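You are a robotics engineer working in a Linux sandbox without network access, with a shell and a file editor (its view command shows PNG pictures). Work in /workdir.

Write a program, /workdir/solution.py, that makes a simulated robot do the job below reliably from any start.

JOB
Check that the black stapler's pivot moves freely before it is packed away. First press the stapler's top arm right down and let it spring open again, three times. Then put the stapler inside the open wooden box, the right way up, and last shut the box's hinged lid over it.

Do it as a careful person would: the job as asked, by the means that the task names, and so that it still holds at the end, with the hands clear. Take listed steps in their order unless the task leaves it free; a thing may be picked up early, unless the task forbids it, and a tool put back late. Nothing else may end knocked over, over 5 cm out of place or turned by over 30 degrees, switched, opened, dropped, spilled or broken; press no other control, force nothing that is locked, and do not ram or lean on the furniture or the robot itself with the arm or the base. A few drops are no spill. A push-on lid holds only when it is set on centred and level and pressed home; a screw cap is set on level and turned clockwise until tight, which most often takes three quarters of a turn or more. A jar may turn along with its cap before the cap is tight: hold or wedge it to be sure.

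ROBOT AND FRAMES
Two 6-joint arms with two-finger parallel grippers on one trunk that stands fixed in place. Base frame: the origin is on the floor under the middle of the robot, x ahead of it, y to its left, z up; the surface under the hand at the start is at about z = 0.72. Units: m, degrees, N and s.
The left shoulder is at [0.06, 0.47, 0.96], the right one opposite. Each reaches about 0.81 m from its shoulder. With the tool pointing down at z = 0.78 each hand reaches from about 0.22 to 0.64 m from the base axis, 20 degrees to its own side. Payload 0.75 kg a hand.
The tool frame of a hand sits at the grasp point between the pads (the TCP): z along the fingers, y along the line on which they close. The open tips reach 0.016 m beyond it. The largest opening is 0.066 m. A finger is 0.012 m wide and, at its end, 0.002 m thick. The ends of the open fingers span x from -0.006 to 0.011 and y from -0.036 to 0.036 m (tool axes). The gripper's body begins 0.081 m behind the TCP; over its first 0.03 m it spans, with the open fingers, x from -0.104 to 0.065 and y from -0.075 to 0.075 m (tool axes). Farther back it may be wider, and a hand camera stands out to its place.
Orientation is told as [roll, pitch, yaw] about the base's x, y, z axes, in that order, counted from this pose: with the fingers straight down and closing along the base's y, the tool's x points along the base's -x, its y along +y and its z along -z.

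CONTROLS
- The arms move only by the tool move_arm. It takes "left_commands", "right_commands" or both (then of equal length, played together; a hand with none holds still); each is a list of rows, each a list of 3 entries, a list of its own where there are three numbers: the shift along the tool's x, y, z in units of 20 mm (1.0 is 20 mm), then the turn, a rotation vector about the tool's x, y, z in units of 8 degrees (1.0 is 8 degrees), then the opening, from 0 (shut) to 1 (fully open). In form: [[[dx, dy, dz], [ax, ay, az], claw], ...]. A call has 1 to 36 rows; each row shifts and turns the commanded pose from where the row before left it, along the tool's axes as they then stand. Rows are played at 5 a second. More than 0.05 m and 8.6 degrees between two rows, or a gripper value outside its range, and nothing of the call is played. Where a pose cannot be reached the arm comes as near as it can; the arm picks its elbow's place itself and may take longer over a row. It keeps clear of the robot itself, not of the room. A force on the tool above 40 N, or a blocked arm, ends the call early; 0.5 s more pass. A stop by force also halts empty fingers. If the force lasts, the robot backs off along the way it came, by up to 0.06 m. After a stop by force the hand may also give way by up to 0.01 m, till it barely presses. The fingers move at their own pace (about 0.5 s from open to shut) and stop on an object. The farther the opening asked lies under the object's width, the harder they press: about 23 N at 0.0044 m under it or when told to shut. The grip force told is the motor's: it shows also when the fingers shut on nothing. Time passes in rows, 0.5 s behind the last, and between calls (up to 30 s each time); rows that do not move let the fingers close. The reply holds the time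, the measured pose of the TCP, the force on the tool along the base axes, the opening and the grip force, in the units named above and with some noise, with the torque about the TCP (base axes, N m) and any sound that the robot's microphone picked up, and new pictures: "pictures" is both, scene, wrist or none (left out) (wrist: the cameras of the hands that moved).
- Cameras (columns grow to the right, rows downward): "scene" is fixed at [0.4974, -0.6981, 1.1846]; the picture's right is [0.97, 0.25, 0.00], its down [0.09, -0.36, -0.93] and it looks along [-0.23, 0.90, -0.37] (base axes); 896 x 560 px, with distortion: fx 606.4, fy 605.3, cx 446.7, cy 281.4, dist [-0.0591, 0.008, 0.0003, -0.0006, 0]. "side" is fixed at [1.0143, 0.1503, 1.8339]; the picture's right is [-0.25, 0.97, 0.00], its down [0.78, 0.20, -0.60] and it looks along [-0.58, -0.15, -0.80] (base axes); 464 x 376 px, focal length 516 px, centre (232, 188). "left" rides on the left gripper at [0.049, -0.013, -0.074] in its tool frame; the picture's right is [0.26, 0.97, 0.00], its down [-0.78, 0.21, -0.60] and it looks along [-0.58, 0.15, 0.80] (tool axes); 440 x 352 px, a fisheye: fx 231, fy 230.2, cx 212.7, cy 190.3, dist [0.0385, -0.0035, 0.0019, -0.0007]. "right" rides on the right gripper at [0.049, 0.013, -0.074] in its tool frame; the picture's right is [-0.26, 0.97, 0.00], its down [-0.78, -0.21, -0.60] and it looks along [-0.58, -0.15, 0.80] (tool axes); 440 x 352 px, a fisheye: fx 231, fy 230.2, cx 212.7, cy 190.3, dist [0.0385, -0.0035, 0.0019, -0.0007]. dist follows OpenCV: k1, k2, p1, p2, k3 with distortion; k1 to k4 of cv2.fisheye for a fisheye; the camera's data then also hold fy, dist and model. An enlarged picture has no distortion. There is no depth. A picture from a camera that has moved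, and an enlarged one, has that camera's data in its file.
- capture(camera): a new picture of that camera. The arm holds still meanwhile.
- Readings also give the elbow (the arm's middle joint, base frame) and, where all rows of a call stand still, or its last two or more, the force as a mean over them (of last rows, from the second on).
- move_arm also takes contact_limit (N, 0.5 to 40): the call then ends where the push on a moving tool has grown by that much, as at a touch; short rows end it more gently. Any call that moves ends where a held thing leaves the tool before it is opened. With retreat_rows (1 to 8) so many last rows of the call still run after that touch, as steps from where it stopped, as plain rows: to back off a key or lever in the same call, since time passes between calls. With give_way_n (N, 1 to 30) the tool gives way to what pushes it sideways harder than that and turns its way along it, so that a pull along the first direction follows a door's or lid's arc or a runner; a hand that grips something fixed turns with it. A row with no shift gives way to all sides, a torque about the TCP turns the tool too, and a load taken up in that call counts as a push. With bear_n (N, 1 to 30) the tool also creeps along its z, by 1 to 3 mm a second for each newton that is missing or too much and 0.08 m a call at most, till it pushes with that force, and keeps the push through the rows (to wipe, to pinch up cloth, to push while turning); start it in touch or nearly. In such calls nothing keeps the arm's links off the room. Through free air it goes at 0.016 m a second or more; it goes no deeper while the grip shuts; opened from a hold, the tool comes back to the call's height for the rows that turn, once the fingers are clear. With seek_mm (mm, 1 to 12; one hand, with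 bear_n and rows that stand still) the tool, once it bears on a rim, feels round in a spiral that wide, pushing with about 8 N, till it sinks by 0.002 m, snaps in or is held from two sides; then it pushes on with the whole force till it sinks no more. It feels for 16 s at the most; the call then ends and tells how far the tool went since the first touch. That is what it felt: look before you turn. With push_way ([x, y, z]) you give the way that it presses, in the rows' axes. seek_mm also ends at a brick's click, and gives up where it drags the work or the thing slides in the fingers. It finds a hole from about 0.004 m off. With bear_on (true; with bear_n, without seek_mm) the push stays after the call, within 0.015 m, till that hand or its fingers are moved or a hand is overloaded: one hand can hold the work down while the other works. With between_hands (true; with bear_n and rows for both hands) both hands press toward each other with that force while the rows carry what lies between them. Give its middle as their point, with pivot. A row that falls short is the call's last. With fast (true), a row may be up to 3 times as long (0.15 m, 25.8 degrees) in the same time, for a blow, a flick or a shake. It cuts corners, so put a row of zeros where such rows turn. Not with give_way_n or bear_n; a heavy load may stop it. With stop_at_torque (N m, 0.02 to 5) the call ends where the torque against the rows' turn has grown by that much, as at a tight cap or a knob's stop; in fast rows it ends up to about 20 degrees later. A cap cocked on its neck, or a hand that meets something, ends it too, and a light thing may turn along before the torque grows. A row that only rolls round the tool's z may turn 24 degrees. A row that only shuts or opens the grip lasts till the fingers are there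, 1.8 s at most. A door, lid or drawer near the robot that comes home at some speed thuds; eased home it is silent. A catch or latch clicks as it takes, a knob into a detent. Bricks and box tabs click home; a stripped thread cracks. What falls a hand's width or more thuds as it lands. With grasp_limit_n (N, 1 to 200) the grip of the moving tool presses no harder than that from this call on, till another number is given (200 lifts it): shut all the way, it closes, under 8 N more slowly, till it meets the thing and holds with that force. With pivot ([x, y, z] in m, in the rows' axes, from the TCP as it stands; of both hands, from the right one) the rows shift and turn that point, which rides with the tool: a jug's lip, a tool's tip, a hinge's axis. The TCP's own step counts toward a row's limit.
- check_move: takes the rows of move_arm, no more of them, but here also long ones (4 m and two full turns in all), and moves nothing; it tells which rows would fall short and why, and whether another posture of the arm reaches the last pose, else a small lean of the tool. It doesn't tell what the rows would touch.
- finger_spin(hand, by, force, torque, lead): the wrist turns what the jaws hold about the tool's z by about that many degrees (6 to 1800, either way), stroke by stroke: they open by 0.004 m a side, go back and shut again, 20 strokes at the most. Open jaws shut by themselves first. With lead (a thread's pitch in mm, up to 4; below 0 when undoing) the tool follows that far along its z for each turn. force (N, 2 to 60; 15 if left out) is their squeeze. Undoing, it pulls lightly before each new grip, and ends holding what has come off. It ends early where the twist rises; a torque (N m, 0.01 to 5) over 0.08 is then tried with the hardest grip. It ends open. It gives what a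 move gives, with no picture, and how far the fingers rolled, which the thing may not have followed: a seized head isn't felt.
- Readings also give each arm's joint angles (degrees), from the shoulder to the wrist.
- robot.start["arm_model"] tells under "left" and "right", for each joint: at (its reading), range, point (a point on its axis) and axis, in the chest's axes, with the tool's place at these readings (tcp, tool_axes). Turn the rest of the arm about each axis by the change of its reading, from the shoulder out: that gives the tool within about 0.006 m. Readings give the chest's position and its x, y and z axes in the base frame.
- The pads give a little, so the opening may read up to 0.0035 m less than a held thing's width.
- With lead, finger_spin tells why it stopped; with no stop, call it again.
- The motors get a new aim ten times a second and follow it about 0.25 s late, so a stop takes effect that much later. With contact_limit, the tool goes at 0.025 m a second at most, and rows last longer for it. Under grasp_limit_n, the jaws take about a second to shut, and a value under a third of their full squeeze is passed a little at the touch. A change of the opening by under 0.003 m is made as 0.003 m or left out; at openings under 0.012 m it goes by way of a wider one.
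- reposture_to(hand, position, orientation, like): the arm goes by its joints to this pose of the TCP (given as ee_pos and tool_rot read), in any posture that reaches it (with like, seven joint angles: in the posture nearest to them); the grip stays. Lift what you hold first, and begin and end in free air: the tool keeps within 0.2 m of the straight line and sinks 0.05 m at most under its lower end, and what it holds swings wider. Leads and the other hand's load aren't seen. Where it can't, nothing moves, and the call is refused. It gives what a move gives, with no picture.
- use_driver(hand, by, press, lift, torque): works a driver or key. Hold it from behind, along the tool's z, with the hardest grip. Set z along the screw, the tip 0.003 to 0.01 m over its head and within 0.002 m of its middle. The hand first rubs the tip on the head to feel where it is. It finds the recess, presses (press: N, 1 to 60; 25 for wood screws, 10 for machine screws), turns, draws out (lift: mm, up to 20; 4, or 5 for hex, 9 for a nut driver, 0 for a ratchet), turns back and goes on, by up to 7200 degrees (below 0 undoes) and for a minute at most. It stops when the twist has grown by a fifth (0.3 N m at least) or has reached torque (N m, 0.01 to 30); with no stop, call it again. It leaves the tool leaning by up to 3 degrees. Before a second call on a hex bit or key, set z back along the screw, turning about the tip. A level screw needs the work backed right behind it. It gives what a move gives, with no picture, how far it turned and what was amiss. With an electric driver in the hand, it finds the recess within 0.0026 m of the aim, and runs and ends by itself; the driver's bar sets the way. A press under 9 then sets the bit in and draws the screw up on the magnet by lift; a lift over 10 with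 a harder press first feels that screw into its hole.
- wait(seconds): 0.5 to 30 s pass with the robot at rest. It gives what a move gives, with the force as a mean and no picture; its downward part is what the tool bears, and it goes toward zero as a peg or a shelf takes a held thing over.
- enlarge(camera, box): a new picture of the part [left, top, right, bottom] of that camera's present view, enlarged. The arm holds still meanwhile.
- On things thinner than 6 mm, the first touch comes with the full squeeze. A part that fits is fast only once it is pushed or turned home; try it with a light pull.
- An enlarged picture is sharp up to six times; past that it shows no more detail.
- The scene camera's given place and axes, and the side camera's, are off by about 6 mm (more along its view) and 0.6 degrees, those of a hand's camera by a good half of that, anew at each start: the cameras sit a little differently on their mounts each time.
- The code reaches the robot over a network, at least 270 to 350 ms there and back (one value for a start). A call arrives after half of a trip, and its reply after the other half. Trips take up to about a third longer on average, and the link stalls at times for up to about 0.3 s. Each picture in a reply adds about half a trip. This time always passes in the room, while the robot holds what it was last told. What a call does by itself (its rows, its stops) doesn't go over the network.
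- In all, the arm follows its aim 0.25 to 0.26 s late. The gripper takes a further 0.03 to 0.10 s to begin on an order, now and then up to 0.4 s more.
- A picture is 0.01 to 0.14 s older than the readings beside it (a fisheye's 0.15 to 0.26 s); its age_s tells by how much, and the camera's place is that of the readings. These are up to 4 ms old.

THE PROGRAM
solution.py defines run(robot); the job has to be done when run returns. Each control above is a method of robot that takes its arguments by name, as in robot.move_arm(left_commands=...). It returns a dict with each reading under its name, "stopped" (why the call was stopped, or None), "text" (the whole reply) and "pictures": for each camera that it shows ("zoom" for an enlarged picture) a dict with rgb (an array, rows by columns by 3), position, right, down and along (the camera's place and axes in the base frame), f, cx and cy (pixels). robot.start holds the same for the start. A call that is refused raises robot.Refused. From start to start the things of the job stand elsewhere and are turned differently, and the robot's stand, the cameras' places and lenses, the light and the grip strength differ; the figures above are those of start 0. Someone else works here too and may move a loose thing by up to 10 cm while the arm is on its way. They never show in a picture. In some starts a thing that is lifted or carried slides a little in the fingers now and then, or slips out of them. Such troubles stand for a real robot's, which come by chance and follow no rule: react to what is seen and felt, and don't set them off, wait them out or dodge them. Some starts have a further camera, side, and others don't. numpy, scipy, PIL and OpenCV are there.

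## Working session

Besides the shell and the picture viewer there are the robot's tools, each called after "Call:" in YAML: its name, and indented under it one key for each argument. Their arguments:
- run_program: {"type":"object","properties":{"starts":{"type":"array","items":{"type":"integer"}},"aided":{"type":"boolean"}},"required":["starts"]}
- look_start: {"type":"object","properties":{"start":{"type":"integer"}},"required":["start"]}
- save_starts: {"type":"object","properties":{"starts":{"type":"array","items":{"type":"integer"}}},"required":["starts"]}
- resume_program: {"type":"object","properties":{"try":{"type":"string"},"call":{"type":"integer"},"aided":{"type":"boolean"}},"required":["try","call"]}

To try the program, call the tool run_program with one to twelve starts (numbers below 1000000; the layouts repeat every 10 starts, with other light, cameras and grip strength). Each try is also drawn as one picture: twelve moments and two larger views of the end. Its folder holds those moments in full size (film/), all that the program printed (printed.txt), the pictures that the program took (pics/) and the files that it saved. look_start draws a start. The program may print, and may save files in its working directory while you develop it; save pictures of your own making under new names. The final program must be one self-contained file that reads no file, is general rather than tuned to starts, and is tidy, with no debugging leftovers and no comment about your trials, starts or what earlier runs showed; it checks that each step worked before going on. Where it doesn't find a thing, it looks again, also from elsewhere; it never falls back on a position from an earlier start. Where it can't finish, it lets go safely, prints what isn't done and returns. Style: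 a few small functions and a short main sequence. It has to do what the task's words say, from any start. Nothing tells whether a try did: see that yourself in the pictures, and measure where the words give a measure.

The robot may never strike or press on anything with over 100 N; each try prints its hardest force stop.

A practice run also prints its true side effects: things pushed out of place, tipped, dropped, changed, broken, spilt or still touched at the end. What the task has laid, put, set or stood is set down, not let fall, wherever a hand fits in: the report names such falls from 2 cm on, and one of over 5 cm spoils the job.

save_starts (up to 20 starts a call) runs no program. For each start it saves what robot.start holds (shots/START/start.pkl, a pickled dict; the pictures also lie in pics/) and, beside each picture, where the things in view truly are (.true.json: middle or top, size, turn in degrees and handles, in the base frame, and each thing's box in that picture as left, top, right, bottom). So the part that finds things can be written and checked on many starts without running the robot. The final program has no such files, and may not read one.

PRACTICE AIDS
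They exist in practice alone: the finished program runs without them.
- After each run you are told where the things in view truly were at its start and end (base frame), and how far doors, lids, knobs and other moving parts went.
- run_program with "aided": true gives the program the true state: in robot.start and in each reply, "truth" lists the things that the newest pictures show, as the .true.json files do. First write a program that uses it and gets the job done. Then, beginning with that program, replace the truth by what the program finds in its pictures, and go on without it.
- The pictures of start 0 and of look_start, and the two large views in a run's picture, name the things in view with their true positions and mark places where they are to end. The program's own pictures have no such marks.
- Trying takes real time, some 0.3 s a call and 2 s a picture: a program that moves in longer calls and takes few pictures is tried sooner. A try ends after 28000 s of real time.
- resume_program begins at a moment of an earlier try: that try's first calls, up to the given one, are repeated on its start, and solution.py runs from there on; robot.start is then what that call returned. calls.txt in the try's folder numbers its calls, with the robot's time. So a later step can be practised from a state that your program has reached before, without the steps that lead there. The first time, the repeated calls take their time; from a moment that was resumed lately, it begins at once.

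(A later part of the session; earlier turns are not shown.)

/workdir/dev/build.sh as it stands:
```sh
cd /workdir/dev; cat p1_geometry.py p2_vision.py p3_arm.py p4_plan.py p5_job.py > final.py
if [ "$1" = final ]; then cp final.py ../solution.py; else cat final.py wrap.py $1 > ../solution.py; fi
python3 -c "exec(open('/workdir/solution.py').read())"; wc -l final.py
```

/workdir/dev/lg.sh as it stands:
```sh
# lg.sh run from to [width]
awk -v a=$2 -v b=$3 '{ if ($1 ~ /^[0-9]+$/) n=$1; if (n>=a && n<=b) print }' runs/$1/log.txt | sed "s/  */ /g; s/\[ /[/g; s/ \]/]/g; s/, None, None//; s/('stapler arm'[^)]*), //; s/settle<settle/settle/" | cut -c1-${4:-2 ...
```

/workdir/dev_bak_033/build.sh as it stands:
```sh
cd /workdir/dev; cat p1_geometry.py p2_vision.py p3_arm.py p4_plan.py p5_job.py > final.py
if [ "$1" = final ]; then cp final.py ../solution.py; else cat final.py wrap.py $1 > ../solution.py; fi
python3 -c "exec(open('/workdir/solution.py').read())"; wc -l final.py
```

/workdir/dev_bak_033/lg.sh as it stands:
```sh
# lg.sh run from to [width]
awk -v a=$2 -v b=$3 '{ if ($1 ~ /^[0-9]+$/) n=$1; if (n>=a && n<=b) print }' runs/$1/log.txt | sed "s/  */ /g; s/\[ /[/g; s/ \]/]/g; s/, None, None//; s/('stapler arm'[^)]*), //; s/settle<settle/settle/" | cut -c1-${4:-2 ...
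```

Call:
run_program:
  starts: [170,174,175,176,179,177]

```text
start 170: the program ran to its end; ended at 240 s after 149 calls; force stops 0; side effects: none; picture: runs/038_start170/film.png
truly, at the start (base frame, m): stapler arm middle [0.323, 0.076, 0.761], turned to -0.0 degrees (shut 0.0, open 9.0); stapler middle [0.322, 0.076, 0.736], turned 26.0 degrees; block box top [0.52, -0.011, 0.726], turned -67.0 degrees; block box lid middle [0.485, 0.073, 0.858], turned to 104.0 degrees (shut 0.0, open 104.0); eraser middle [0.432, 0.291, 0.726], turned -135.0 degrees; block box middle [0.52, -0.011, 0.754], turned -67.0 degrees
truly, at the end (base frame, m): stapler arm middle [0.521, -0.019, 0.767], turned to -0.0 degrees (shut 0.0, open 9.0); stapler middle [0.52, -0.02, 0.742], turned 39.0 degrees; block box lid middle [0.521, -0.013, 0.792], turned to -0.0 degrees (shut 0.0, open 104.0); eraser middle [0.432, 0.291, 0.726], turned -135.0 degrees; USB cable connector middle [0.487, -0.336, 0.723], turned -135.0 degrees; USB cable connector middle [0.563, -0.328, 0.723], turned 45.0 degrees; USB cable middle [0.566, -0.339, 0.722]
truly, parts that move: stapler arm turns from 0 (shut) to 9 (open) degrees: -0 at the start, -0 to 9 on the way, -0 at the end; block box lid turns from 0 (shut) to 104 (open) degrees: 104 at the start, -0 to 104 on the way, -0 at the end

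start 174: the program ran to its end; ended at 227 s after 145 calls; force stops 0; side effects: none; picture: runs/038_start174/film.png
truly, at the start (base frame, m): stapler arm middle [0.246, 0.247, 0.761], turned to -0.0 degrees (shut 0.0, open 9.0); stapler middle [0.247, 0.247, 0.736], turned -147.0 degrees; block box top [0.468, 0.04, 0.726], turned -109.0 degrees; block box lid middle [0.498, 0.126, 0.858], turned to 104.0 degrees (shut 0.0, open 104.0); block box middle [0.468, 0.04, 0.754], turned -109.0 degrees; eraser middle [0.447, 0.376, 0.726], turned -135.0 degrees; USB cable connector middle [0.452, -0.301, 0.723], turned -135.0 degrees; USB cable connector middle [0.528, -0.293, 0.723], turned 45.0 degrees; USB cable middle [0.53, -0.304, 0.722]
truly, at the end (base frame, m): stapler arm middle [0.471, 0.027, 0.767], turned to -0.0 degrees (shut 0.0, open 9.0); stapler middle [0.469, 0.028, 0.742], turned -10.0 degrees; block box top [0.469, 0.039, 0.726], turned -109.0 degrees; block box lid middle [0.468, 0.038, 0.792], turned to -0.0 degrees (shut 0.0, open 104.0); USB cable connector middle [0.452, -0.301, 0.723], turned -135.0 degrees; USB cable connector middle [0.528, -0.293, 0.723], turned 45.0 degrees; USB cable middle [0.53, -0.304, 0.722]; eraser middle [0.447, 0.376, 0.726], turned -135.0 degrees
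truly, parts that move: stapler arm turns from 0 (shut) to 9 (open) degrees: -0 at the start, -0 to 9 on the way, -0 at the end; block box lid turns from 0 (shut) to 104 (open) degrees: 104 at the start, -0 to 104 on the way, -0 at the end

start 175: the program ran to its end; ended at 264 s after 180 calls; force stops 0; side effects: none; picture: runs/038_start175/film.png
truly, at the start (base frame, m): stapler arm middle [0.316, 0.185, 0.761], turned to -0.0 degrees (shut 0.0, open 9.0); stapler middle [0.317, 0.186, 0.736], turned -136.0 degrees; block box top [0.482, -0.061, 0.726], turned -117.0 degrees; block box lid middle [0.524, 0.021, 0.858], turned to 104.0 degrees (shut 0.0, open 104.0); block box middle [0.482, -0.061, 0.754], turned -117.0 degrees; eraser middle [0.441, 0.229, 0.726], turned -135.0 degrees
truly, at the end (base frame, m): stapler arm middle [0.494, -0.062, 0.767], turned to -0.0 degrees (shut 0.0, open 9.0); stapler middle [0.495, -0.062, 0.742], turned 162.0 degrees; block box top [0.482, -0.061, 0.726], turned -117.0 degrees; block box lid middle [0.482, -0.062, 0.792], turned to -0.0 degrees (shut 0.0, open 104.0); eraser middle [0.441, 0.229, 0.726], turned -135.0 degrees; block box middle [0.482, -0.061, 0.754], turned -117.0 degrees
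truly, parts that move: stapler arm turns from 0 (shut) to 9 (open) degrees: -0 at the start, -0 to 9 on the way, -0 at the end; block box lid turns from 0 (shut) to 104 (open) degrees: 104 at the start, -0 to 104 on the way, -0 at the end
test_pivot: the stapler's arm was not felt to go right down

start 176: the program ran to its end; ended at 369 s after 224 calls; force stops 0; side effects: none; picture: runs/038_start176/film.png
truly, at the start (base frame, m): stapler arm middle [0.362, 0.127, 0.761], turned to -0.0 degrees (shut 0.0, open 9.0); stapler middle [0.362, 0.129, 0.736], turned -96.0 degrees; block box top [0.561, -0.072, 0.726], turned -57.0 degrees; block box lid middle [0.511, 0.005, 0.858], turned to 104.0 degrees (shut 0.0, open 104.0); eraser middle [0.522, 0.327, 0.726], turned -135.0 degrees; block box middle [0.561, -0.072, 0.754], turned -57.0 degrees
truly, at the end (base frame, m): stapler arm middle [0.561, -0.074, 0.767], turned to -0.0 degrees (shut 0.0, open 9.0); stapler middle [0.563, -0.073, 0.742], turned -141.0 degrees; block box lid middle [0.563, -0.074, 0.792], turned to -0.0 degrees (shut 0.0, open 104.0)
truly, parts that move: stapler arm turns from 0 (shut) to 9 (open) degrees: -0 at the start, -0 to 9 on the way, -0 at the end; block box lid turns from 0 (shut) to 104 (open) degrees: 104 at the start, -0 to 104 on the way, -0 at the end
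test_pivot: the stapler is not where it was
pack_stapler: the stapler has to be gripped anew

start 179: the program ran to its end; ended at 236 s after 146 calls; force stops 0; side effects: none; picture: runs/038_start179/film.png
truly, at the start (base frame, m): stapler arm middle [0.328, 0.13, 0.761], turned to -0.0 degrees (shut 0.0, open 9.0); stapler middle [0.327, 0.13, 0.736], turned -2.0 degrees; block box top [0.467, -0.015, 0.726], turned -116.0 degrees; block box lid middle [0.508, 0.068, 0.858], turned to 104.0 degrees (shut 0.0, open 104.0); eraser middle [0.453, 0.312, 0.726], turned -135.0 degrees; block box middle [0.467, -0.015, 0.754], turned -116.0 degrees
truly, at the end (base frame, m): stapler arm middle [0.47, -0.016, 0.767], turned to -0.0 degrees (shut 0.0, open 9.0); stapler middle [0.469, -0.016, 0.742], turned -9.0 degrees; block box top [0.467, -0.015, 0.726], turned -116.0 degrees; block box lid middle [0.467, -0.016, 0.792], turned to -0.0 degrees (shut 0.0, open 104.0); eraser middle [0.453, 0.312, 0.726], turned -135.0 degrees
truly, parts that move: stapler arm turns from 0 (shut) to 9 (open) degrees: -0 at the start, -0 to 9 on the way, -0 at the end; block box lid turns from 0 (shut) to 104 (open) degrees: 104 at the start, -0 to 104 on the way, -0 at the end

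start 177: the program ran to its end; ended at 244 s after 152 calls; force stops 0; side effects: none; picture: runs/038_start177/film.png
truly, at the start (base frame, m): stapler arm middle [0.367, 0.123, 0.761], turned to -0.0 degrees (shut 0.0, open 9.0); stapler middle [0.368, 0.124, 0.736], turned -148.0 degrees; block box top [0.438, -0.034, 0.726], turned -139.0 degrees; block box lid middle [0.507, 0.027, 0.858], turned to 104.0 degrees (shut 0.0, open 104.0); block box middle [0.438, -0.034, 0.754], turned -139.0 degrees; eraser middle [0.363, 0.293, 0.726], turned -135.0 degrees; USB cable connector middle [0.452, -0.301, 0.723], turned -135.0 degrees; USB cable connector middle [0.528, -0.293, 0.723], turned 45.0 degrees; USB cable middle [0.53, -0.304, 0.722]
truly, at the end (base frame, m): stapler arm middle [0.432, -0.036, 0.767], turned to -0.0 degrees (shut 0.0, open 9.0); stapler middle [0.433, -0.037, 0.742], turned 131.0 degrees; block box top [0.438, -0.034, 0.726], turned -139.0 degrees; block box lid middle [0.437, -0.035, 0.792], turned to -0.0 degrees (shut 0.0, open 104.0); USB cable connector middle [0.452, -0.301, 0.723], turned -135.0 degrees; eraser middle [0.363, 0.293, 0.726], turned -135.0 degrees; USB cable connector middle [0.528, -0.293, 0.723], turned 45.0 degrees; USB cable middle [0.53, -0.304, 0.722]; block box middle [0.438, -0.034, 0.754], turned -139.0 degrees
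truly, parts that move: stapler arm turns from 0 (shut) to 9 (open) degrees: -0 at the start, -0 to 9 on the way, -0 at the end; block box lid turns from 0 (shut) to 104 (open) degrees: 104 at the start, -0 to 104 on the way, -0 at the end
```

View /workdir/runs/038_start175/film.png

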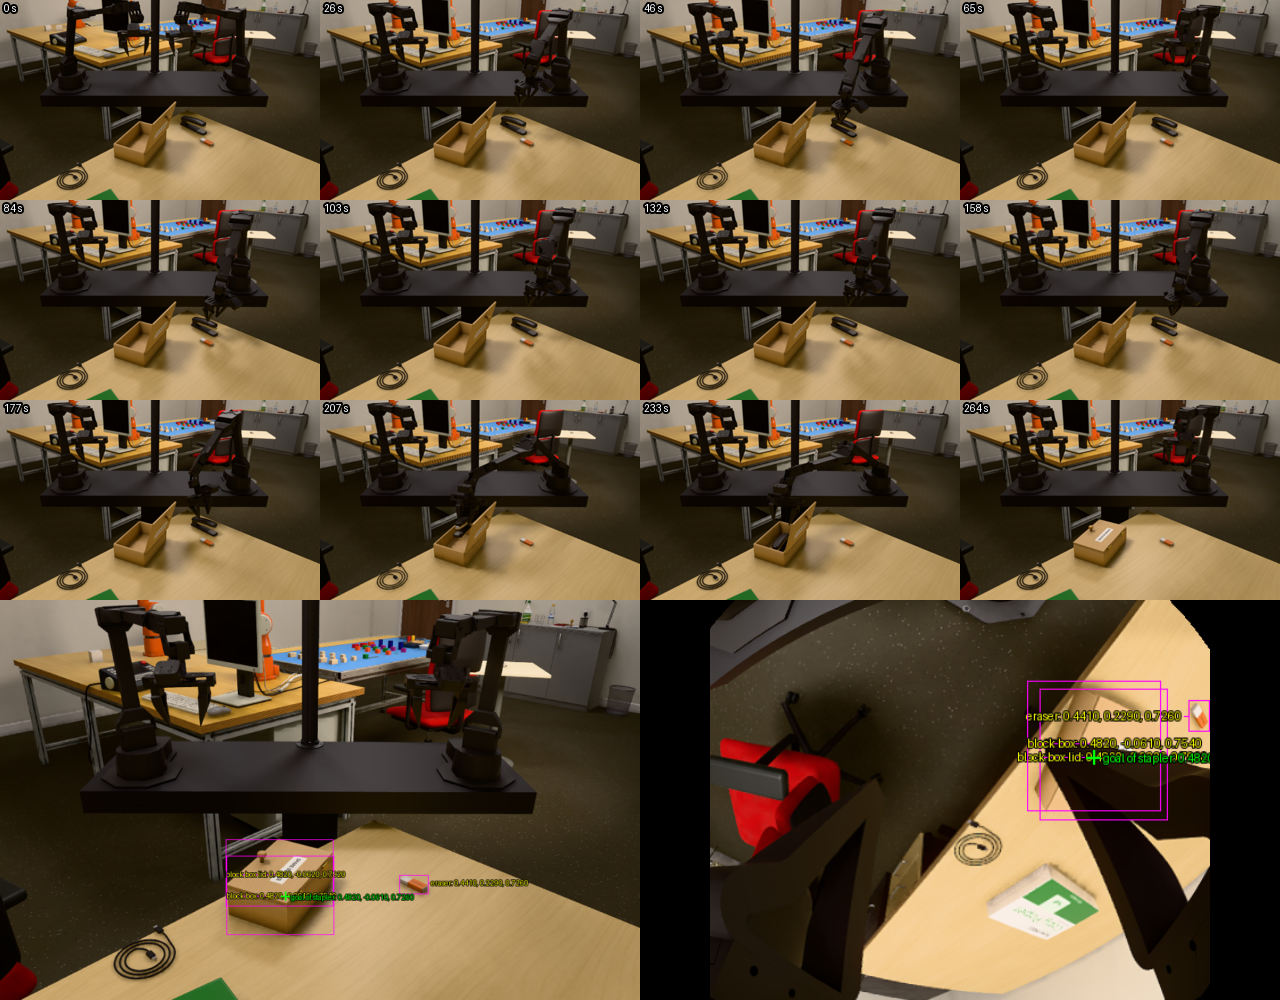

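View /workdir/runs/038_start176/film.png

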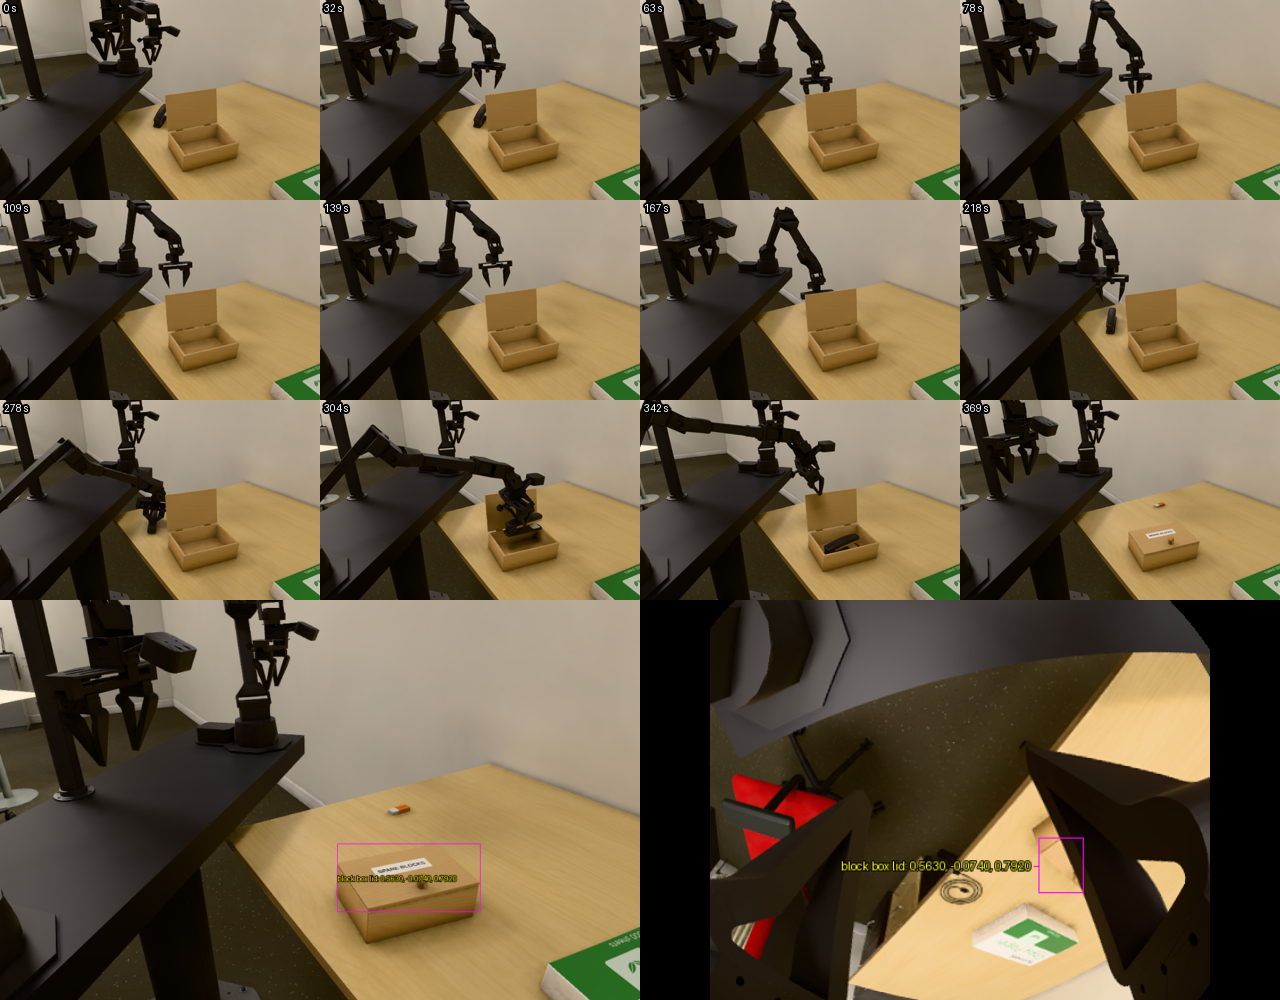

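```bash
cd /workdir; ls runs/038_start175; head -c 1500 runs/038_start175/calls.txt; ls runs/038_start175/pics | tr '\n' ' ' | cut -c1-900
```

```text
calls.txt
film
film.png
pics
printed.txt
solution.py
1 2.9 s move_arm
2 6.0 s move_arm
3 6.3 s capture
4 6.9 s capture
5 25.6 s move_arm
6 25.9 s capture
7 26.5 s capture
8 26.9 s capture
9 29.0 s move_arm
10 30.2 s move_arm
11 31.5 s move_arm
12 32.6 s move_arm
13 33.9 s move_arm
14 35.0 s move_arm
15 35.5 s capture
16 36.1 s capture
17 36.6 s capture
18 39.0 s move_arm
19 40.0 s move_arm
20 41.1 s move_arm
21 42.1 s move_arm
22 43.1 s move_arm
23 44.2 s move_arm
24 45.2 s move_arm
25 46.2 s move_arm
26 47.2 s move_arm
27 48.3 s move_arm
28 49.3 s move_arm
29 50.3 s move_arm
30 51.3 s move_arm
31 52.4 s move_arm
32 53.4 s move_arm
33 54.4 s move_arm
34 55.5 s move_arm
35 57.8 s move_arm
36 59.2 s move_arm
37 61.3 s move_arm
38 64.9 s move_arm
39 65.2 s capture
40 65.7 s capture
41 74.7 s move_arm
42 75.0 s capture
43 75.5 s capture
44 76.0 s capture
45 77.9 s move_arm
46 79.2 s move_arm
47 80.4 s move_arm
48 81.6 s move_arm
49 82.8 s move_arm
50 83.8 s move_arm
51 84.2 s capture
52 84.8 s capture
53 85.3 s capture
54 87.8 s move_arm
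55 88.9 s move_arm
56 90.0 s move_arm
57 91.0 s move_arm
58 92.1 s move_arm
59 93.2 s move_arm
60 94.2 s move_arm
61 95.2 s move_arm
62 96.3 s move_arm
63 97.4 s move_arm
64 98.4 s move_arm
65 100.7 s move_arm
66 102.4 s move_arm
67 102.8 s capture
68 103.3 s capture
69 103.8 s capture
70 107.3 s move_arm
71 108.6 s move_arm
72 109.8 s move_arm
73 111.0 s move_arm
74 112.2 s move_arm
75 113.3 s move_arm
76 113.6 s capture
77 114.2 s capture
78 114.9 s capture
79 117.2 s move_arm
80 118.2 s move_arm000_left.json 000_left.png 000_right.json 000_right.png 000_scene.json 000_scene.png 000_side.json 000_side.png 004_scene.json 004_scene.png 005_side.json 005_side.png 008_scene.json 008_scene.png 009_side.json 009_side.png 010_left.json 010_left.png 018_scene.json 018_scene.png 019_side.json 019_side.png 020_left.json 020_left.png 047_scene.json 047_scene.png 048_side.json 048_side.png 051_scene.json 051_scene.png 052_side.json 052_side.png 053_left.json 053_left.png 061_scene.json 061_scene.png 062_side.json 062_side.png 063_left.json 063_left.png 080_scene.json 080_scene.png 081_side.json 081_side.png 082_left.json 082_left.png 090_scene.json 090_scene.png 091_side.json 091_side.png 092_left.json 092_left.png 108_scene.json 108_scene.png 109_side.json 109_side.png 110_left.json 110_left.png 118_scene.json 118_scene.png 119_side.json 119_side.png 120_left.json 120_left.png 136_scene.js
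```

Call:
run_program:
  starts: [2010,3021,4032,5043,6054,7065]

```text
start 2010: the program ran to its end; ended at 251 s after 150 calls; force stops 0; side effects: none; picture: runs/039_start2010/film.png
truly, at the start (base frame, m): stapler arm middle [0.323, 0.076, 0.761], turned to -0.0 degrees (shut 0.0, open 9.0); stapler middle [0.322, 0.076, 0.736], turned 26.0 degrees; block box top [0.52, -0.011, 0.726], turned -67.0 degrees; block box lid middle [0.485, 0.073, 0.858], turned to 104.0 degrees (shut 0.0, open 104.0); eraser middle [0.432, 0.291, 0.726], turned -135.0 degrees; block box middle [0.52, -0.011, 0.754], turned -67.0 degrees
truly, at the end (base frame, m): stapler arm middle [0.521, -0.016, 0.767], turned to -0.0 degrees (shut 0.0, open 9.0); stapler middle [0.52, -0.017, 0.742], turned 37.0 degrees; block box top [0.52, -0.011, 0.726], turned -67.0 degrees; block box lid middle [0.521, -0.013, 0.792], turned to -0.0 degrees (shut 0.0, open 104.0); eraser middle [0.432, 0.291, 0.726], turned -135.0 degrees; USB cable connector middle [0.487, -0.336, 0.723], turned -135.0 degrees; USB cable connector middle [0.563, -0.329, 0.723], turned 45.0 degrees; USB cable middle [0.566, -0.339, 0.722]
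truly, parts that move: stapler arm turns from 0 (shut) to 9 (open) degrees: -0 at the start, -0 to 9 on the way, -0 at the end; block box lid turns from 0 (shut) to 104 (open) degrees: 104 at the start, -0 to 104 on the way, -0 at the end

start 3021: the program ran to its end; ended at 222 s after 146 calls; force stops 0; side effects: none; picture: runs/039_start3021/film.png
truly, at the start (base frame, m): stapler arm middle [0.288, 0.262, 0.761], turned to -0.0 degrees (shut 0.0, open 9.0); stapler middle [0.286, 0.261, 0.736], turned 29.0 degrees; block box top [0.489, 0.098, 0.726], turned 178.0 degrees; block box lid middle [0.581, 0.095, 0.858], turned to 104.0 degrees (shut 0.0, open 104.0); block box middle [0.489, 0.098, 0.754], turned 178.0 degrees; eraser middle [0.352, 0.426, 0.726], turned -135.0 degrees; USB cable connector middle [0.452, -0.301, 0.723], turned -135.0 degrees
truly, at the end (base frame, m): stapler arm middle [0.488, 0.097, 0.767], turned to -0.0 degrees (shut 0.0, open 9.0); stapler middle [0.488, 0.095, 0.742], turned 80.0 degrees; block box top [0.489, 0.098, 0.726], turned 178.0 degrees; block box lid middle [0.487, 0.098, 0.792], turned to -0.0 degrees (shut 0.0, open 104.0); eraser middle [0.352, 0.426, 0.726], turned -135.0 degrees; USB cable connector middle [0.452, -0.301, 0.723], turned -135.0 degrees; USB cable connector middle [0.528, -0.293, 0.723], turned 45.0 degrees; USB cable middle [0.53, -0.304, 0.722]
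truly, parts that move: stapler arm turns from 0 (shut) to 9 (open) degrees: -0 at the start, -0 to 9 on the way, -0 at the end; block box lid turns from 0 (shut) to 104 (open) degrees: 104 at the start, -0 to 104 on the way, -0 at the end

start 4032: the program ran to its end; ended at 268 s after 152 calls; force stops 0; side effects: none; picture: runs/039_start4032/film.png
truly, at the start (base frame, m): stapler arm middle [0.274, -0.085, 0.761], turned to -0.0 degrees (shut 0.0, open 9.0); stapler middle [0.275, -0.085, 0.736], turned -166.0 degrees; block box top [0.291, -0.251, 0.726], turned 178.0 degrees; block box lid middle [0.383, -0.254, 0.858], turned to 104.0 degrees (shut 0.0, open 104.0); block box middle [0.291, -0.251, 0.754], turned 178.0 degrees
truly, at the end (base frame, m): stapler middle [0.29, -0.248, 0.742], turned -76.0 degrees; block box lid middle [0.289, -0.251, 0.792], turned to -0.0 degrees (shut 0.0, open 104.0); block box middle [0.291, -0.251, 0.754], turned 178.0 degrees; USB cable connector middle [0.165, -0.58, 0.723], turned 0.0 degrees
truly, parts that move: stapler arm turns from 0 (shut) to 9 (open) degrees: -0 at the start, -0 to 9 on the way, -0 at the end; block box lid turns from 0 (shut) to 104 (open) degrees: 104 at the start, -0 to 104 on the way, -0 at the end

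start 5043: the program ran to its end; ended at 232 s after 149 calls; force stops 0; side effects: none; picture: runs/039_start5043/film.png
truly, at the start (base frame, m): stapler arm middle [0.29, 0.184, 0.761], turned to -0.0 degrees (shut 0.0, open 9.0); stapler middle [0.289, 0.183, 0.736], turned 32.0 degrees; block box top [0.601, 0.086, 0.726], turned -104.0 degrees; block box lid middle [0.623, 0.176, 0.858], turned to 104.0 degrees (shut 0.0, open 104.0); eraser middle [0.448, 0.378, 0.726], turned -135.0 degrees; block box middle [0.601, 0.086, 0.754], turned -104.0 degrees; USB cable connector middle [0.452, -0.301, 0.723], turned -135.0 degrees; USB cable connector middle [0.528, -0.293, 0.723], turned 45.0 degrees; USB cable middle [0.53, -0.304, 0.722]
truly, at the end (base frame, m): stapler arm middle [0.602, 0.084, 0.767], turned to -0.0 degrees (shut 0.0, open 9.0); stapler middle [0.604, 0.084, 0.742], turned 174.0 degrees; block box top [0.601, 0.087, 0.726], turned -104.0 degrees; block box lid middle [0.601, 0.085, 0.792], turned to -0.0 degrees (shut 0.0, open 104.0); eraser middle [0.448, 0.378, 0.726], turned -135.0 degrees; USB cable connector middle [0.452, -0.301, 0.723], turned -135.0 degrees; USB cable connector middle [0.528, -0.293, 0.723], turned 45.0 degrees; USB cable middle [0.53, -0.304, 0.722]
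truly, parts that move: stapler arm turns from 0 (shut) to 9 (open) degrees: -0 at the start, -0 to 9 on the way, -0 at the end; block box lid turns from 0 (shut) to 104 (open) degrees: 104 at the start, -0 to 104 on the way, -0 at the end

start 6054: the program ran to its end; ended at 234 s after 147 calls; force stops 0; side effects: none; picture: runs/039_start6054/film.png
truly, at the start (base frame, m): stapler arm middle [0.246, 0.247, 0.761], turned to -0.0 degrees (shut 0.0, open 9.0); stapler middle [0.247, 0.247, 0.736], turned -147.0 degrees; block box top [0.468, 0.04, 0.726], turned -109.0 degrees; block box lid middle [0.498, 0.126, 0.858], turned to 104.0 degrees (shut 0.0, open 104.0); eraser middle [0.447, 0.376, 0.726], turned -135.0 degrees; block box middle [0.468, 0.04, 0.754], turned -109.0 degrees
truly, at the end (base frame, m): stapler arm middle [0.464, 0.038, 0.767], turned to -0.0 degrees (shut 0.0, open 9.0); stapler middle [0.462, 0.038, 0.742], turned -4.0 degrees; block box top [0.468, 0.04, 0.726], turned -109.0 degrees; block box lid middle [0.467, 0.038, 0.792], turned to -0.0 degrees (shut 0.0, open 104.0); eraser middle [0.447, 0.376, 0.726], turned -135.0 degrees; USB cable connector middle [0.452, -0.301, 0.723], turned -135.0 degrees
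truly, parts that move: stapler arm turns from 0 (shut) to 9 (open) degrees: -0 at the start, -0 to 9 on the way, -0 at the end; block box lid turns from 0 (shut) to 104 (open) degrees: 104 at the start, -0 to 104 on the way, -0 at the end

start 7065: the program ran to its end; ended at 220 s after 147 calls; force stops 0; side effects: none; picture: runs/039_start7065/film.png
truly, at the start (base frame, m): stapler arm middle [0.316, 0.185, 0.761], turned to -0.0 degrees (shut 0.0, open 9.0); stapler middle [0.317, 0.186, 0.736], turned -137.0 degrees; block box top [0.482, -0.061, 0.726], turned -117.0 degrees; block box lid middle [0.524, 0.021, 0.858], turned to 104.0 degrees (shut 0.0, open 104.0); block box middle [0.482, -0.061, 0.754], turned -117.0 degrees; eraser middle [0.441, 0.229, 0.726], turned -135.0 degrees; USB cable connector middle [0.593, -0.301, 0.723], turned -135.0 degrees
truly, at the end (base frame, m): stapler arm middle [0.486, -0.07, 0.767], turned to -0.0 degrees (shut 0.0, open 9.0); stapler middle [0.487, -0.071, 0.742], turned 145.0 degrees; block box top [0.482, -0.062, 0.726], turned -116.0 degrees; block box lid middle [0.481, -0.064, 0.792], turned to -0.0 degrees (shut 0.0, open 104.0); eraser middle [0.441, 0.229, 0.726], turned -135.0 degrees; block box middle [0.482, -0.062, 0.754], turned -116.0 degrees
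truly, parts that move: stapler arm turns from 0 (shut) to 9 (open) degrees: -0 at the start, -0 to 9 on the way, -0 at the end; block box lid turns from 0 (shut) to 104 (open) degrees: 104 at the start, -0 to 104 on the way, -0 at the end
```

Call:
run_program:
  starts: [8076,9087,10098,11109,12110,13122]

```text
start 8076: the program ran to its end; ended at 256 s after 147 calls; force stops 0; side effects: none; picture: runs/040_start8076/film.png
truly, at the start (base frame, m): stapler arm middle [0.362, 0.127, 0.761], turned to -0.0 degrees (shut 0.0, open 9.0); stapler middle [0.362, 0.129, 0.736], turned -96.0 degrees; block box top [0.561, -0.072, 0.726], turned -57.0 degrees; block box lid middle [0.511, 0.005, 0.858], turned to 104.0 degrees (shut 0.0, open 104.0); block box middle [0.561, -0.072, 0.754], turned -57.0 degrees
truly, at the end (base frame, m): stapler arm middle [0.569, -0.077, 0.767], turned to -0.0 degrees (shut 0.0, open 9.0); stapler middle [0.57, -0.076, 0.742], turned -131.0 degrees; block box lid middle [0.564, -0.075, 0.792], turned to -0.0 degrees (shut 0.0, open 104.0); eraser middle [0.522, 0.327, 0.726], turned -135.0 degrees
truly, parts that move: stapler arm turns from 0 (shut) to 9 (open) degrees: -0 at the start, -0 to 9 on the way, -0 at the end; block box lid turns from 0 (shut) to 104 (open) degrees: 104 at the start, -0 to 104 on the way, -0 at the end

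start 9087: the program ran to its end; ended at 250 s after 154 calls; force stops 0; side effects: none; picture: runs/040_start9087/film.png
truly, at the start (base frame, m): stapler arm middle [0.367, 0.123, 0.761], turned to -0.0 degrees (shut 0.0, open 9.0); stapler middle [0.368, 0.124, 0.736], turned -148.0 degrees; block box top [0.438, -0.034, 0.726], turned -139.0 degrees; block box lid middle [0.507, 0.027, 0.858], turned to 104.0 degrees (shut 0.0, open 104.0); block box middle [0.438, -0.034, 0.754], turned -139.0 degrees; eraser middle [0.363, 0.293, 0.726], turned -135.0 degrees; USB cable connector middle [0.452, -0.301, 0.723], turned -135.0 degrees; USB cable connector middle [0.528, -0.293, 0.723], turned 45.0 degrees; USB cable middle [0.53, -0.304, 0.722]
truly, at the end (base frame, m): stapler arm middle [0.437, -0.03, 0.767], turned to -0.0 degrees (shut 0.0, open 9.0); stapler middle [0.438, -0.031, 0.742], turned 147.0 degrees; block box top [0.438, -0.034, 0.726], turned -139.0 degrees; block box lid middle [0.437, -0.035, 0.792], turned to -0.0 degrees (shut 0.0, open 104.0); eraser middle [0.363, 0.293, 0.726], turned -135.0 degrees; USB cable connector middle [0.452, -0.301, 0.723], turned -135.0 degrees; USB cable connector middle [0.528, -0.293, 0.723], turned 45.0 degrees; USB cable middle [0.53, -0.304, 0.722]; block box middle [0.438, -0.034, 0.754], turned -139.0 degrees
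truly, parts that move: stapler arm turns from 0 (shut) to 9 (open) degrees: -0 at the start, -0 to 9 on the way, -0 at the end; block box lid turns from 0 (shut) to 104 (open) degrees: 104 at the start, -0 to 104 on the way, -0 at the end

start 10098: the program ran to its end; ended at 229 s after 147 calls; force stops 0; side effects: none; picture: runs/040_start10098/film.png
truly, at the start (base frame, m): stapler arm middle [0.298, 0.153, 0.761], turned to -0.0 degrees (shut 0.0, open 9.0); stapler middle [0.299, 0.153, 0.736], turned -174.0 degrees; block box top [0.478, 0.007, 0.726], turned -158.0 degrees; block box lid middle [0.563, 0.041, 0.858], turned to 104.0 degrees (shut 0.0, open 104.0); block box middle [0.478, 0.007, 0.754], turned -158.0 degrees; eraser middle [0.444, 0.404, 0.726], turned -135.0 degrees
truly, at the end (base frame, m): stapler arm middle [0.48, 0.013, 0.767], turned to -0.0 degrees (shut 0.0, open 9.0); stapler middle [0.479, 0.014, 0.742], turned -61.0 degrees; block box lid middle [0.477, 0.008, 0.792], turned to -0.0 degrees (shut 0.0, open 104.0); USB cable connector middle [0.523, -0.301, 0.723], turned -135.0 degrees; eraser middle [0.444, 0.404, 0.726], turned -135.0 degrees; USB cable connector middle [0.598, -0.293, 0.723], turned 45.0 degrees
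truly, parts that move: stapler arm turns from 0 (shut) to 9 (open) degrees: -0 at the start, -0 to 9 on the way, -0 at the end; block box lid turns from 0 (shut) to 104 (open) degrees: 104 at the start, -0 to 104 on the way, -0 at the end

start 11109: the program ran to its end; ended at 253 s after 161 calls; force stops 0; side effects: none; picture: runs/040_start11109/film.png
truly, at the start (base frame, m): stapler arm middle [0.328, 0.13, 0.761], turned to -0.0 degrees (shut 0.0, open 9.0); stapler middle [0.327, 0.13, 0.736], turned -2.0 degrees; block box top [0.467, -0.015, 0.726], turned -116.0 degrees; block box lid middle [0.508, 0.067, 0.858], turned to 104.0 degrees (shut 0.0, open 104.0); eraser middle [0.453, 0.312, 0.726], turned -135.0 degrees; block box middle [0.467, -0.015, 0.754], turned -116.0 degrees; USB cable connector middle [0.523, -0.301, 0.723], turned -135.0 degrees; USB cable connector middle [0.598, -0.293, 0.723], turned 45.0 degrees; USB cable middle [0.601, -0.304, 0.722]
truly, at the end (base frame, m): stapler arm middle [0.468, -0.007, 0.767], turned to -0.0 degrees (shut 0.0, open 9.0); stapler middle [0.467, -0.007, 0.742], turned -12.0 degrees; block box top [0.467, -0.015, 0.726], turned -116.0 degrees; block box lid middle [0.467, -0.017, 0.792], turned to -0.0 degrees (shut 0.0, open 104.0); eraser middle [0.453, 0.312, 0.726], turned -135.0 degrees; USB cable connector middle [0.523, -0.301, 0.723], turned -135.0 degrees; USB cable connector middle [0.598, -0.293, 0.723], turned 45.0 degrees; block box middle [0.467, -0.015, 0.754], turned -116.0 degrees; USB cable middle [0.601, -0.304, 0.722]
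truly, parts that move: stapler arm turns from 0 (shut) to 9 (open) degrees: -0 at the start, -0 to 9 on the way, -0 at the end; block box lid turns from 0 (shut) to 104 (open) degrees: 104 at the start, -0 to 104 on the way, -0 at the end
test_pivot: the stapler is not where it was

start 12110: the program ran to its end; ended at 249 s after 162 calls; force stops 0; side effects: none; picture: runs/040_start12110/film.png
truly, at the start (base frame, m): stapler arm middle [0.323, 0.076, 0.761], turned to -0.0 degrees (shut 0.0, open 9.0); stapler middle [0.322, 0.076, 0.736], turned 26.0 degrees; block box top [0.52, -0.011, 0.726], turned -67.0 degrees; block box lid middle [0.485, 0.073, 0.858], turned to 104.0 degrees (shut 0.0, open 104.0); block box middle [0.52, -0.011, 0.754], turned -67.0 degrees; eraser middle [0.432, 0.291, 0.726], turned -135.0 degrees
truly, at the end (base frame, m): stapler arm middle [0.522, -0.015, 0.767], turned to -0.0 degrees (shut 0.0, open 9.0); stapler middle [0.521, -0.016, 0.742], turned 37.0 degrees; block box top [0.52, -0.011, 0.726], turned -67.0 degrees; block box lid middle [0.521, -0.013, 0.792], turned to -0.0 degrees (shut 0.0, open 104.0); eraser middle [0.432, 0.291, 0.726], turned -135.0 degrees; USB cable connector middle [0.487, -0.336, 0.723], turned -135.0 degrees; USB cable connector middle [0.563, -0.329, 0.723], turned 45.0 degrees; USB cable middle [0.566, -0.339, 0.722]
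truly, parts that move: stapler arm turns from 0 (shut) to 9 (open) degrees: -0 at the start, -0 to 9 on the way, -0 at the end; block box lid turns from 0 (shut) to 104 (open) degrees: 104 at the start, -0 to 104 on the way, -0 at the end
test_pivot: the stapler is not where it was

start 13122: the program ran to its end; ended at 298 s after 177 calls; force stops 0; side effects: none; picture: runs/040_start13122/film.png
truly, at the start (base frame, m): stapler arm middle [0.274, -0.085, 0.761], turned to -0.0 degrees (shut 0.0, open 9.0); stapler middle [0.275, -0.085, 0.736], turned -166.0 degrees; block box top [0.291, -0.251, 0.726], turned 178.0 degrees; block box lid middle [0.383, -0.254, 0.858], turned to 104.0 degrees (shut 0.0, open 104.0); block box middle [0.291, -0.251, 0.754], turned 178.0 degrees; eraser middle [0.55, -0.018, 0.726], turned -180.0 degrees; USB cable connector middle [0.166, -0.58, 0.723], turned 0.0 degrees; USB cable middle [0.16, -0.59, 0.722]
truly, at the end (base frame, m): stapler arm middle [0.291, -0.253, 0.767], turned to -0.0 degrees (shut 0.0, open 9.0); stapler middle [0.291, -0.251, 0.742], turned -76.0 degrees; block box top [0.291, -0.251, 0.726], turned 178.0 degrees; block box lid middle [0.289, -0.251, 0.792], turned to -0.0 degrees (shut 0.0, open 104.0); block box middle [0.291, -0.251, 0.754], turned 178.0 degrees
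truly, parts that move: stapler arm turns from 0 (shut) to 9 (open) degrees: -0 at the start, -0 to 9 on the way, -0 at the end; block box lid turns from 0 (shut) to 104 (open) degrees: 104 at the start, -0 to 104 on the way, -0 at the end
pack_stapler: the fingers did not close on the stapler as planned
```

View /workdir/runs/040_start13122/film.png

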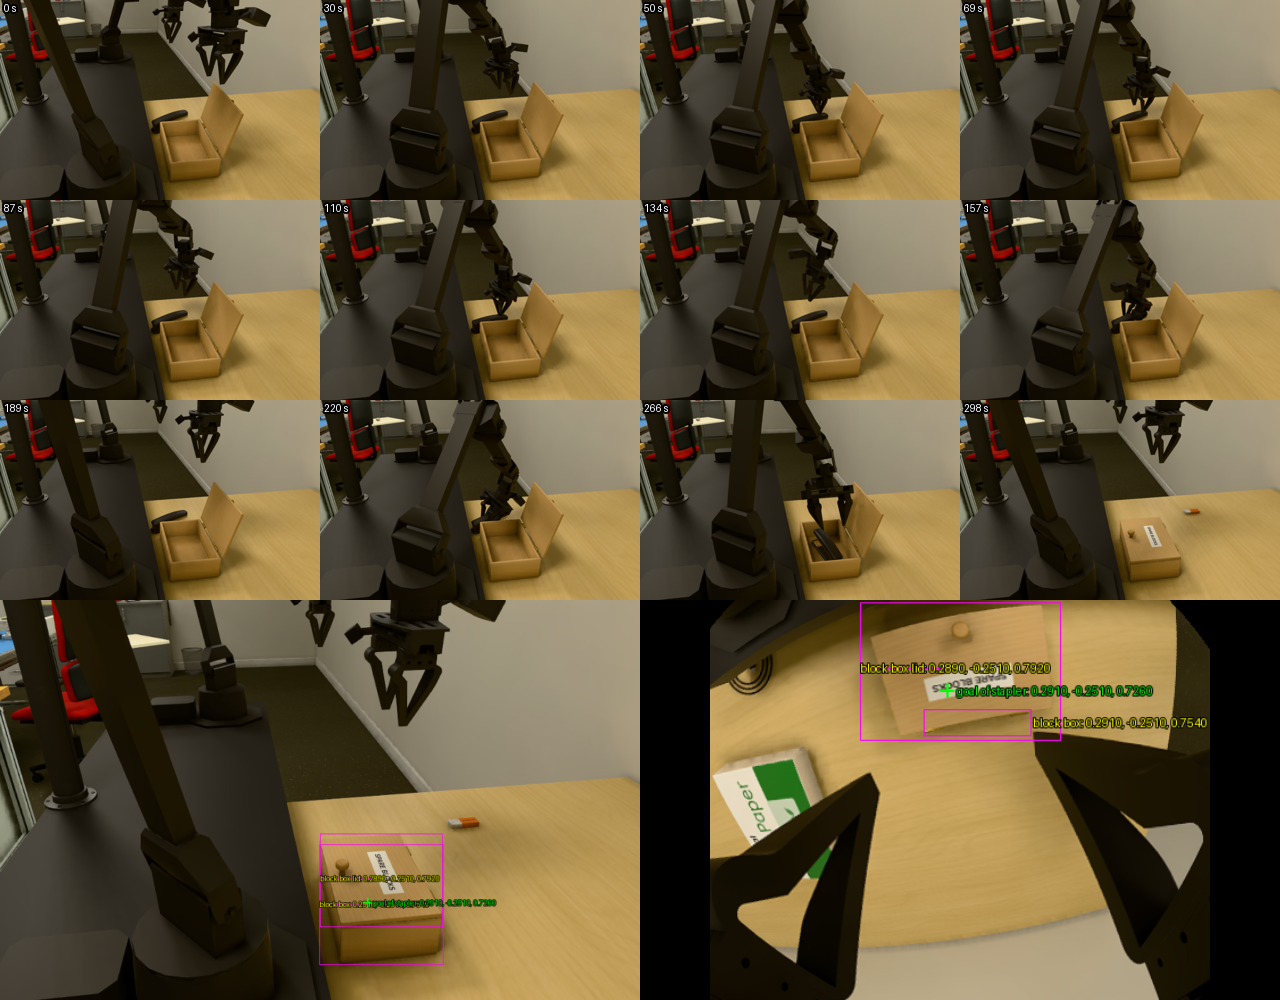

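```bash
cd /workdir; ls runs/040_start13122/pics | grep png | tr '\n' ' ' | cut -c700-1500; sed -n '88,125p' runs/040_start13122/calls.txt | tr '\n' ';'; cat dev/mont.py | head -20
```

```text
_side.png 148_right.png 155_scene.png 156_side.png 157_right.png 159_scene.png 160_side.png 161_right.png 163_scene.png 164_side.png 165_right.png 182_scene.png 183_side.png 184_right.png 186_scene.png 187_side.png 188_right.png 196_scene.png 197_side.png 
88 136.3 s move_arm;89 136.6 s capture;90 137.2 s capture;91 137.7 s capture;92 144.5 s move_arm;93 145.7 s move_arm;94 147.0 s move_arm;95 148.0 s move_arm;96 148.4 s capture;97 148.9 s capture;98 149.4 s capture;99 151.7 s move_arm;100 152.9 s move_arm;101 154.2 s move_arm;102 155.4 s move_arm;103 156.5 s move_arm;104 158.0 s move_arm;105 158.3 s capture;106 158.9 s capture;107 159.4 s capture;108 166.6 s move_arm;109 169.7 s move_arm;110 177.4 s move_arm;111 177.8 s capture;112 178.3 s capture;113 189.4 s capture;114 190.1 s capture;115 190.6 s capture;116 194.0 s move_arm;117 194.3 s capture;118 194.8 s capture;119 195.3 s capture;120 202.0 s move_arm;121 202.3 s capture;122 202.9 s capture;123 203.4 s capture;124 205.4 s move_arm;125 206.7 s move_arm;import sys, cv2, numpy as np
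def mont(ims, out, cols=3, h=400, gamma=1.0):
    L=[]
    for i in ims:
        if isinstance(i,str): i=cv2.imread(i)
        i=cv2.resize(i,(int(i.shape[1]*h/i.shape[0]),h),interpolation=cv2.INTER_AREA if i.shape[0]>h else cv2.INTER_CUBIC)
        if gamma!=1: i=(255*(i/255.)**gamma).astype(np.uint8)
        L.append(i)
    rows=[np.hstack(L[i:i+cols]) for i in range(0,len(L),cols)]
    W=max(r.shape[1] for r in rows)
    cv2.imwrite(out,np.vstack([np.pad(r,((0,0),(0,W-r.shape[1]),(0,0))) for r in rows]))
if __name__=='__main__':
    mont(sys.argv[4:],'/workdir/m.png',int(sys.argv[1]),int(sys.argv[2]),float(sys.argv[3]))
```

```bash
cd /workdir; cp solution.py dev/final_v040.py; sh dev/build.sh
```

```text
1252 final.py
```

Call:
run_program:
  starts: [13122]

```text
start 13122: the program ran to its end; ended at 300 s after 179 calls; force stops 0; side effects: none; picture: runs/041_start13122/film.png
truly, at the start (base frame, m): stapler arm middle [0.274, -0.085, 0.761], turned to -0.0 degrees (shut 0.0, open 9.0); stapler middle [0.275, -0.085, 0.736], turned -166.0 degrees; block box top [0.291, -0.251, 0.726], turned 178.0 degrees; block box lid middle [0.383, -0.254, 0.858], turned to 104.0 degrees (shut 0.0, open 104.0); block box middle [0.291, -0.251, 0.754], turned 178.0 degrees; eraser middle [0.55, -0.018, 0.726], turned -180.0 degrees; USB cable connector middle [0.166, -0.58, 0.723], turned 0.0 degrees; USB cable middle [0.16, -0.59, 0.722]
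truly, at the end (base frame, m): stapler arm middle [0.29, -0.25, 0.767], turned to -0.0 degrees (shut 0.0, open 9.0); stapler middle [0.29, -0.248, 0.742], turned -75.0 degrees; block box top [0.291, -0.251, 0.726], turned 178.0 degrees; block box lid middle [0.289, -0.251, 0.792], turned to -0.0 degrees (shut 0.0, open 104.0); block box middle [0.291, -0.251, 0.754], turned 178.0 degrees
truly, parts that move: stapler arm turns from 0 (shut) to 9 (open) degrees: -0 at the start, -0 to 9 on the way, -0 at the end; block box lid turns from 0 (shut) to 104 (open) degrees: 104 at the start, -0 to 104 on the way, -0 at the end
pack_stapler: the fingers did not close on the stapler as planned
```

```bash
cd /workdir; sh dev/lg.sh 041_start13122 88 140 200 | grep -v "settle at"; ls runs/040_start13122/pics | grep png | tr '\n' ' ' | cut -c250-700
```

```text
 90 SEE stapler [0.2714 -0.0915 0.72 -0. 0. -164.9] [0.71 0.66 0.73] [79 101 69] ev 96 others [] [5.6 2.2 -5.5 6.4 -4.8 0.9 -7.8]
 settled [1.4 1.6 1.2 0.5 -0.6 -0.3]
 96 SEE stapler [0.2729 -0.091 0.72 -0. -0. -164.8] [0.66 0.59 0.73] [61 99 78] ev 82 others [] [3.6 1.4 -7.5 7.2 -5.6 0.9 -7.6]
 97 t=148 r grip<take_hold at [0.2652 -0.0922 0.8087] lag [2. 0.4 0.1 -0.2 -0.7 -0.3] F [2.3, 4.2, 4.2] w 0.058 span 0.487 
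 settled [-0.3 0.6 -0.9 0.3 -0.6 0.1]
102 t=154 r grip<take_hold at [0.2634 -0.093 0.7623] lag [1.9 -0.3 0.7 -0.1 -0.8 0.] F [-7.8, -10.7, 5.5] w 0.0317 span 0.491 
PRINT pack_stapler: the fingers did not close on the stapler as planned
106 t=162 r grip<withdraw at [0.2635 -0.0928 0.7621] lag [2. -0.1 0.4 -0.1 -0.7 0.] F [-7.4, -10.8, 4.6] w 0.0446 span 0.492 
107 t=165 r lift<withdraw at [0.2608 -0.0976 0.8734] lag [-2.3 -4.8 -18.5 -2. 1.1 -0.2] F [-2.2, -2.3, -8.8] w 0.0446 span 0.501 
108 t=173 r travel<park at [0.3 -0.2791 1.0556] lag [0.1 2.8 -3.9 -0.5 0.7 0.2] F [12.0, 9.8, 6.9] w 0.0446 span 0.43 
110 SEE box [0.2901 -0.2636 0.72 0. -0. 177.6] [0.7 0.66] [245 246] ev 186 others []
110 SEE stapler [0.2742 -0.0957 0.72 -0. -0. -165.1] [0.69 0.68] [84 99] ev 70 others [(45, 11), (-1, 32), (-2, 27)]
110 SEE stapler [0.2742 -0.0954 0.72 -0. -0. -165.1] [0.69 0.67] [86 101] ev 71 others [(37, 161), (33, 12), (15, 150), (-3, 29), (-9, 161), (-15, 160)]
114 t=189 r travel<hover at [0.265 -0.1023 0.8492] lag [-0. -4.6 0.6 -0.7 -0.3 -0.4] F [-9.9, -15.3, 1.4] w 0.0655 span 0.49 
117 SEE stapler [0.2611 -0.0853 0.72 0. -0. -164.8] [0.73 0.6 0.72] [76 92 121] ev 105 others [] [1.5 -1.7 -8. 8. -7.8 0.5 -11.9]
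118 t=196 r travel<hover at [0.2556 -0.087 0.8531] lag [3.1 0.7 4.1 0. -0.6 0.] F [2.7, 3.2, 6.9] w 0.0655 span 0.497 
121 SEE stapler [0.2645 -0.094 0.72 -0. -0. -164.7] [0.71 0.62 0.72] [78 88 94] ev 92 others [] [6.7 0.5 -4.9 7.4 -6.9 0.6 -8.3]
 settled [-0.4 0.2 -2.4 -0.2 -0.3 -0.]
127 SEE stapler [0.2663 -0.0931 0.72 -0. -0. -164.6] [0.66 0.59 0.77] [58 82 125] ev 101 others [] [8.3 1. -4.9 7.5 -7.2 0.5 -9.6]
128 t=206 r grip<take_hold at [0.2555 -0.0971 0.8055] lag [2.4 0.5 0.8 -0.2 -0.6 0.] F [-0.1, 0.6, 3.1] w 0.0576 span 0.475 
 settled [-1.4 -0.1 -1.1 -0.1 -0.1 -0.1]
133 t=212 r grip<take_hold at [0.2564 -0.0951 0.7624] lag [1.2 0.5 1.8 -0.1 -0.5 0.1] F [-2.8, -2.2, 7.1] w 0.032 span 0.472 
136 SEE stapler [0.2683 -0.0912 0.72 -0. -0. -166.1] [0.62 0.09 0.73] [38 26 77] ev 35 others [(6, 189), (0, 121), (-2, 123)] [10.5 -0.1 -3.8 7.9 -8.8 0.1 -9.]
137 t=220 r lift<pick_up at [0.253 -0.1027 0.8474] lag [-2.6 -6. -21.4 -2.5 1.2 0.] F [-1.6, -2.9, -11.8] w 0.032 span 0.481 
140 SEE stapler [0.2649 -0.0983 0.8067 4.3 -1.4 -167.1] [0.68 0.59 0.58] [95 28 76] ev 63 others [(62, 1), (62, 1), (62, 1), (62, 2), (12, 44), (11, 43)] [11.7 0.8 -2. 5.9 -8.6 -0.6 -7.9]
scene.png 067_side.png 068_right.png 076_scene.png 077_side.png 078_right.png 095_scene.png 096_side.png 097_right.png 098_scene.png 099_side.png 100_right.png 104_scene.png 105_side.png 106_right.png 112_scene.png 113_side.png 114_right.png 122_scene.png 123_side.png 124_right.png 129_scene.png 130_side.png 131_scene.png 132_side.png 133_right.png 135_scene.png 136_side.png 137_right.png 139_scene.png 140_side.png 141_right.png 146_scene.png 147_
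```

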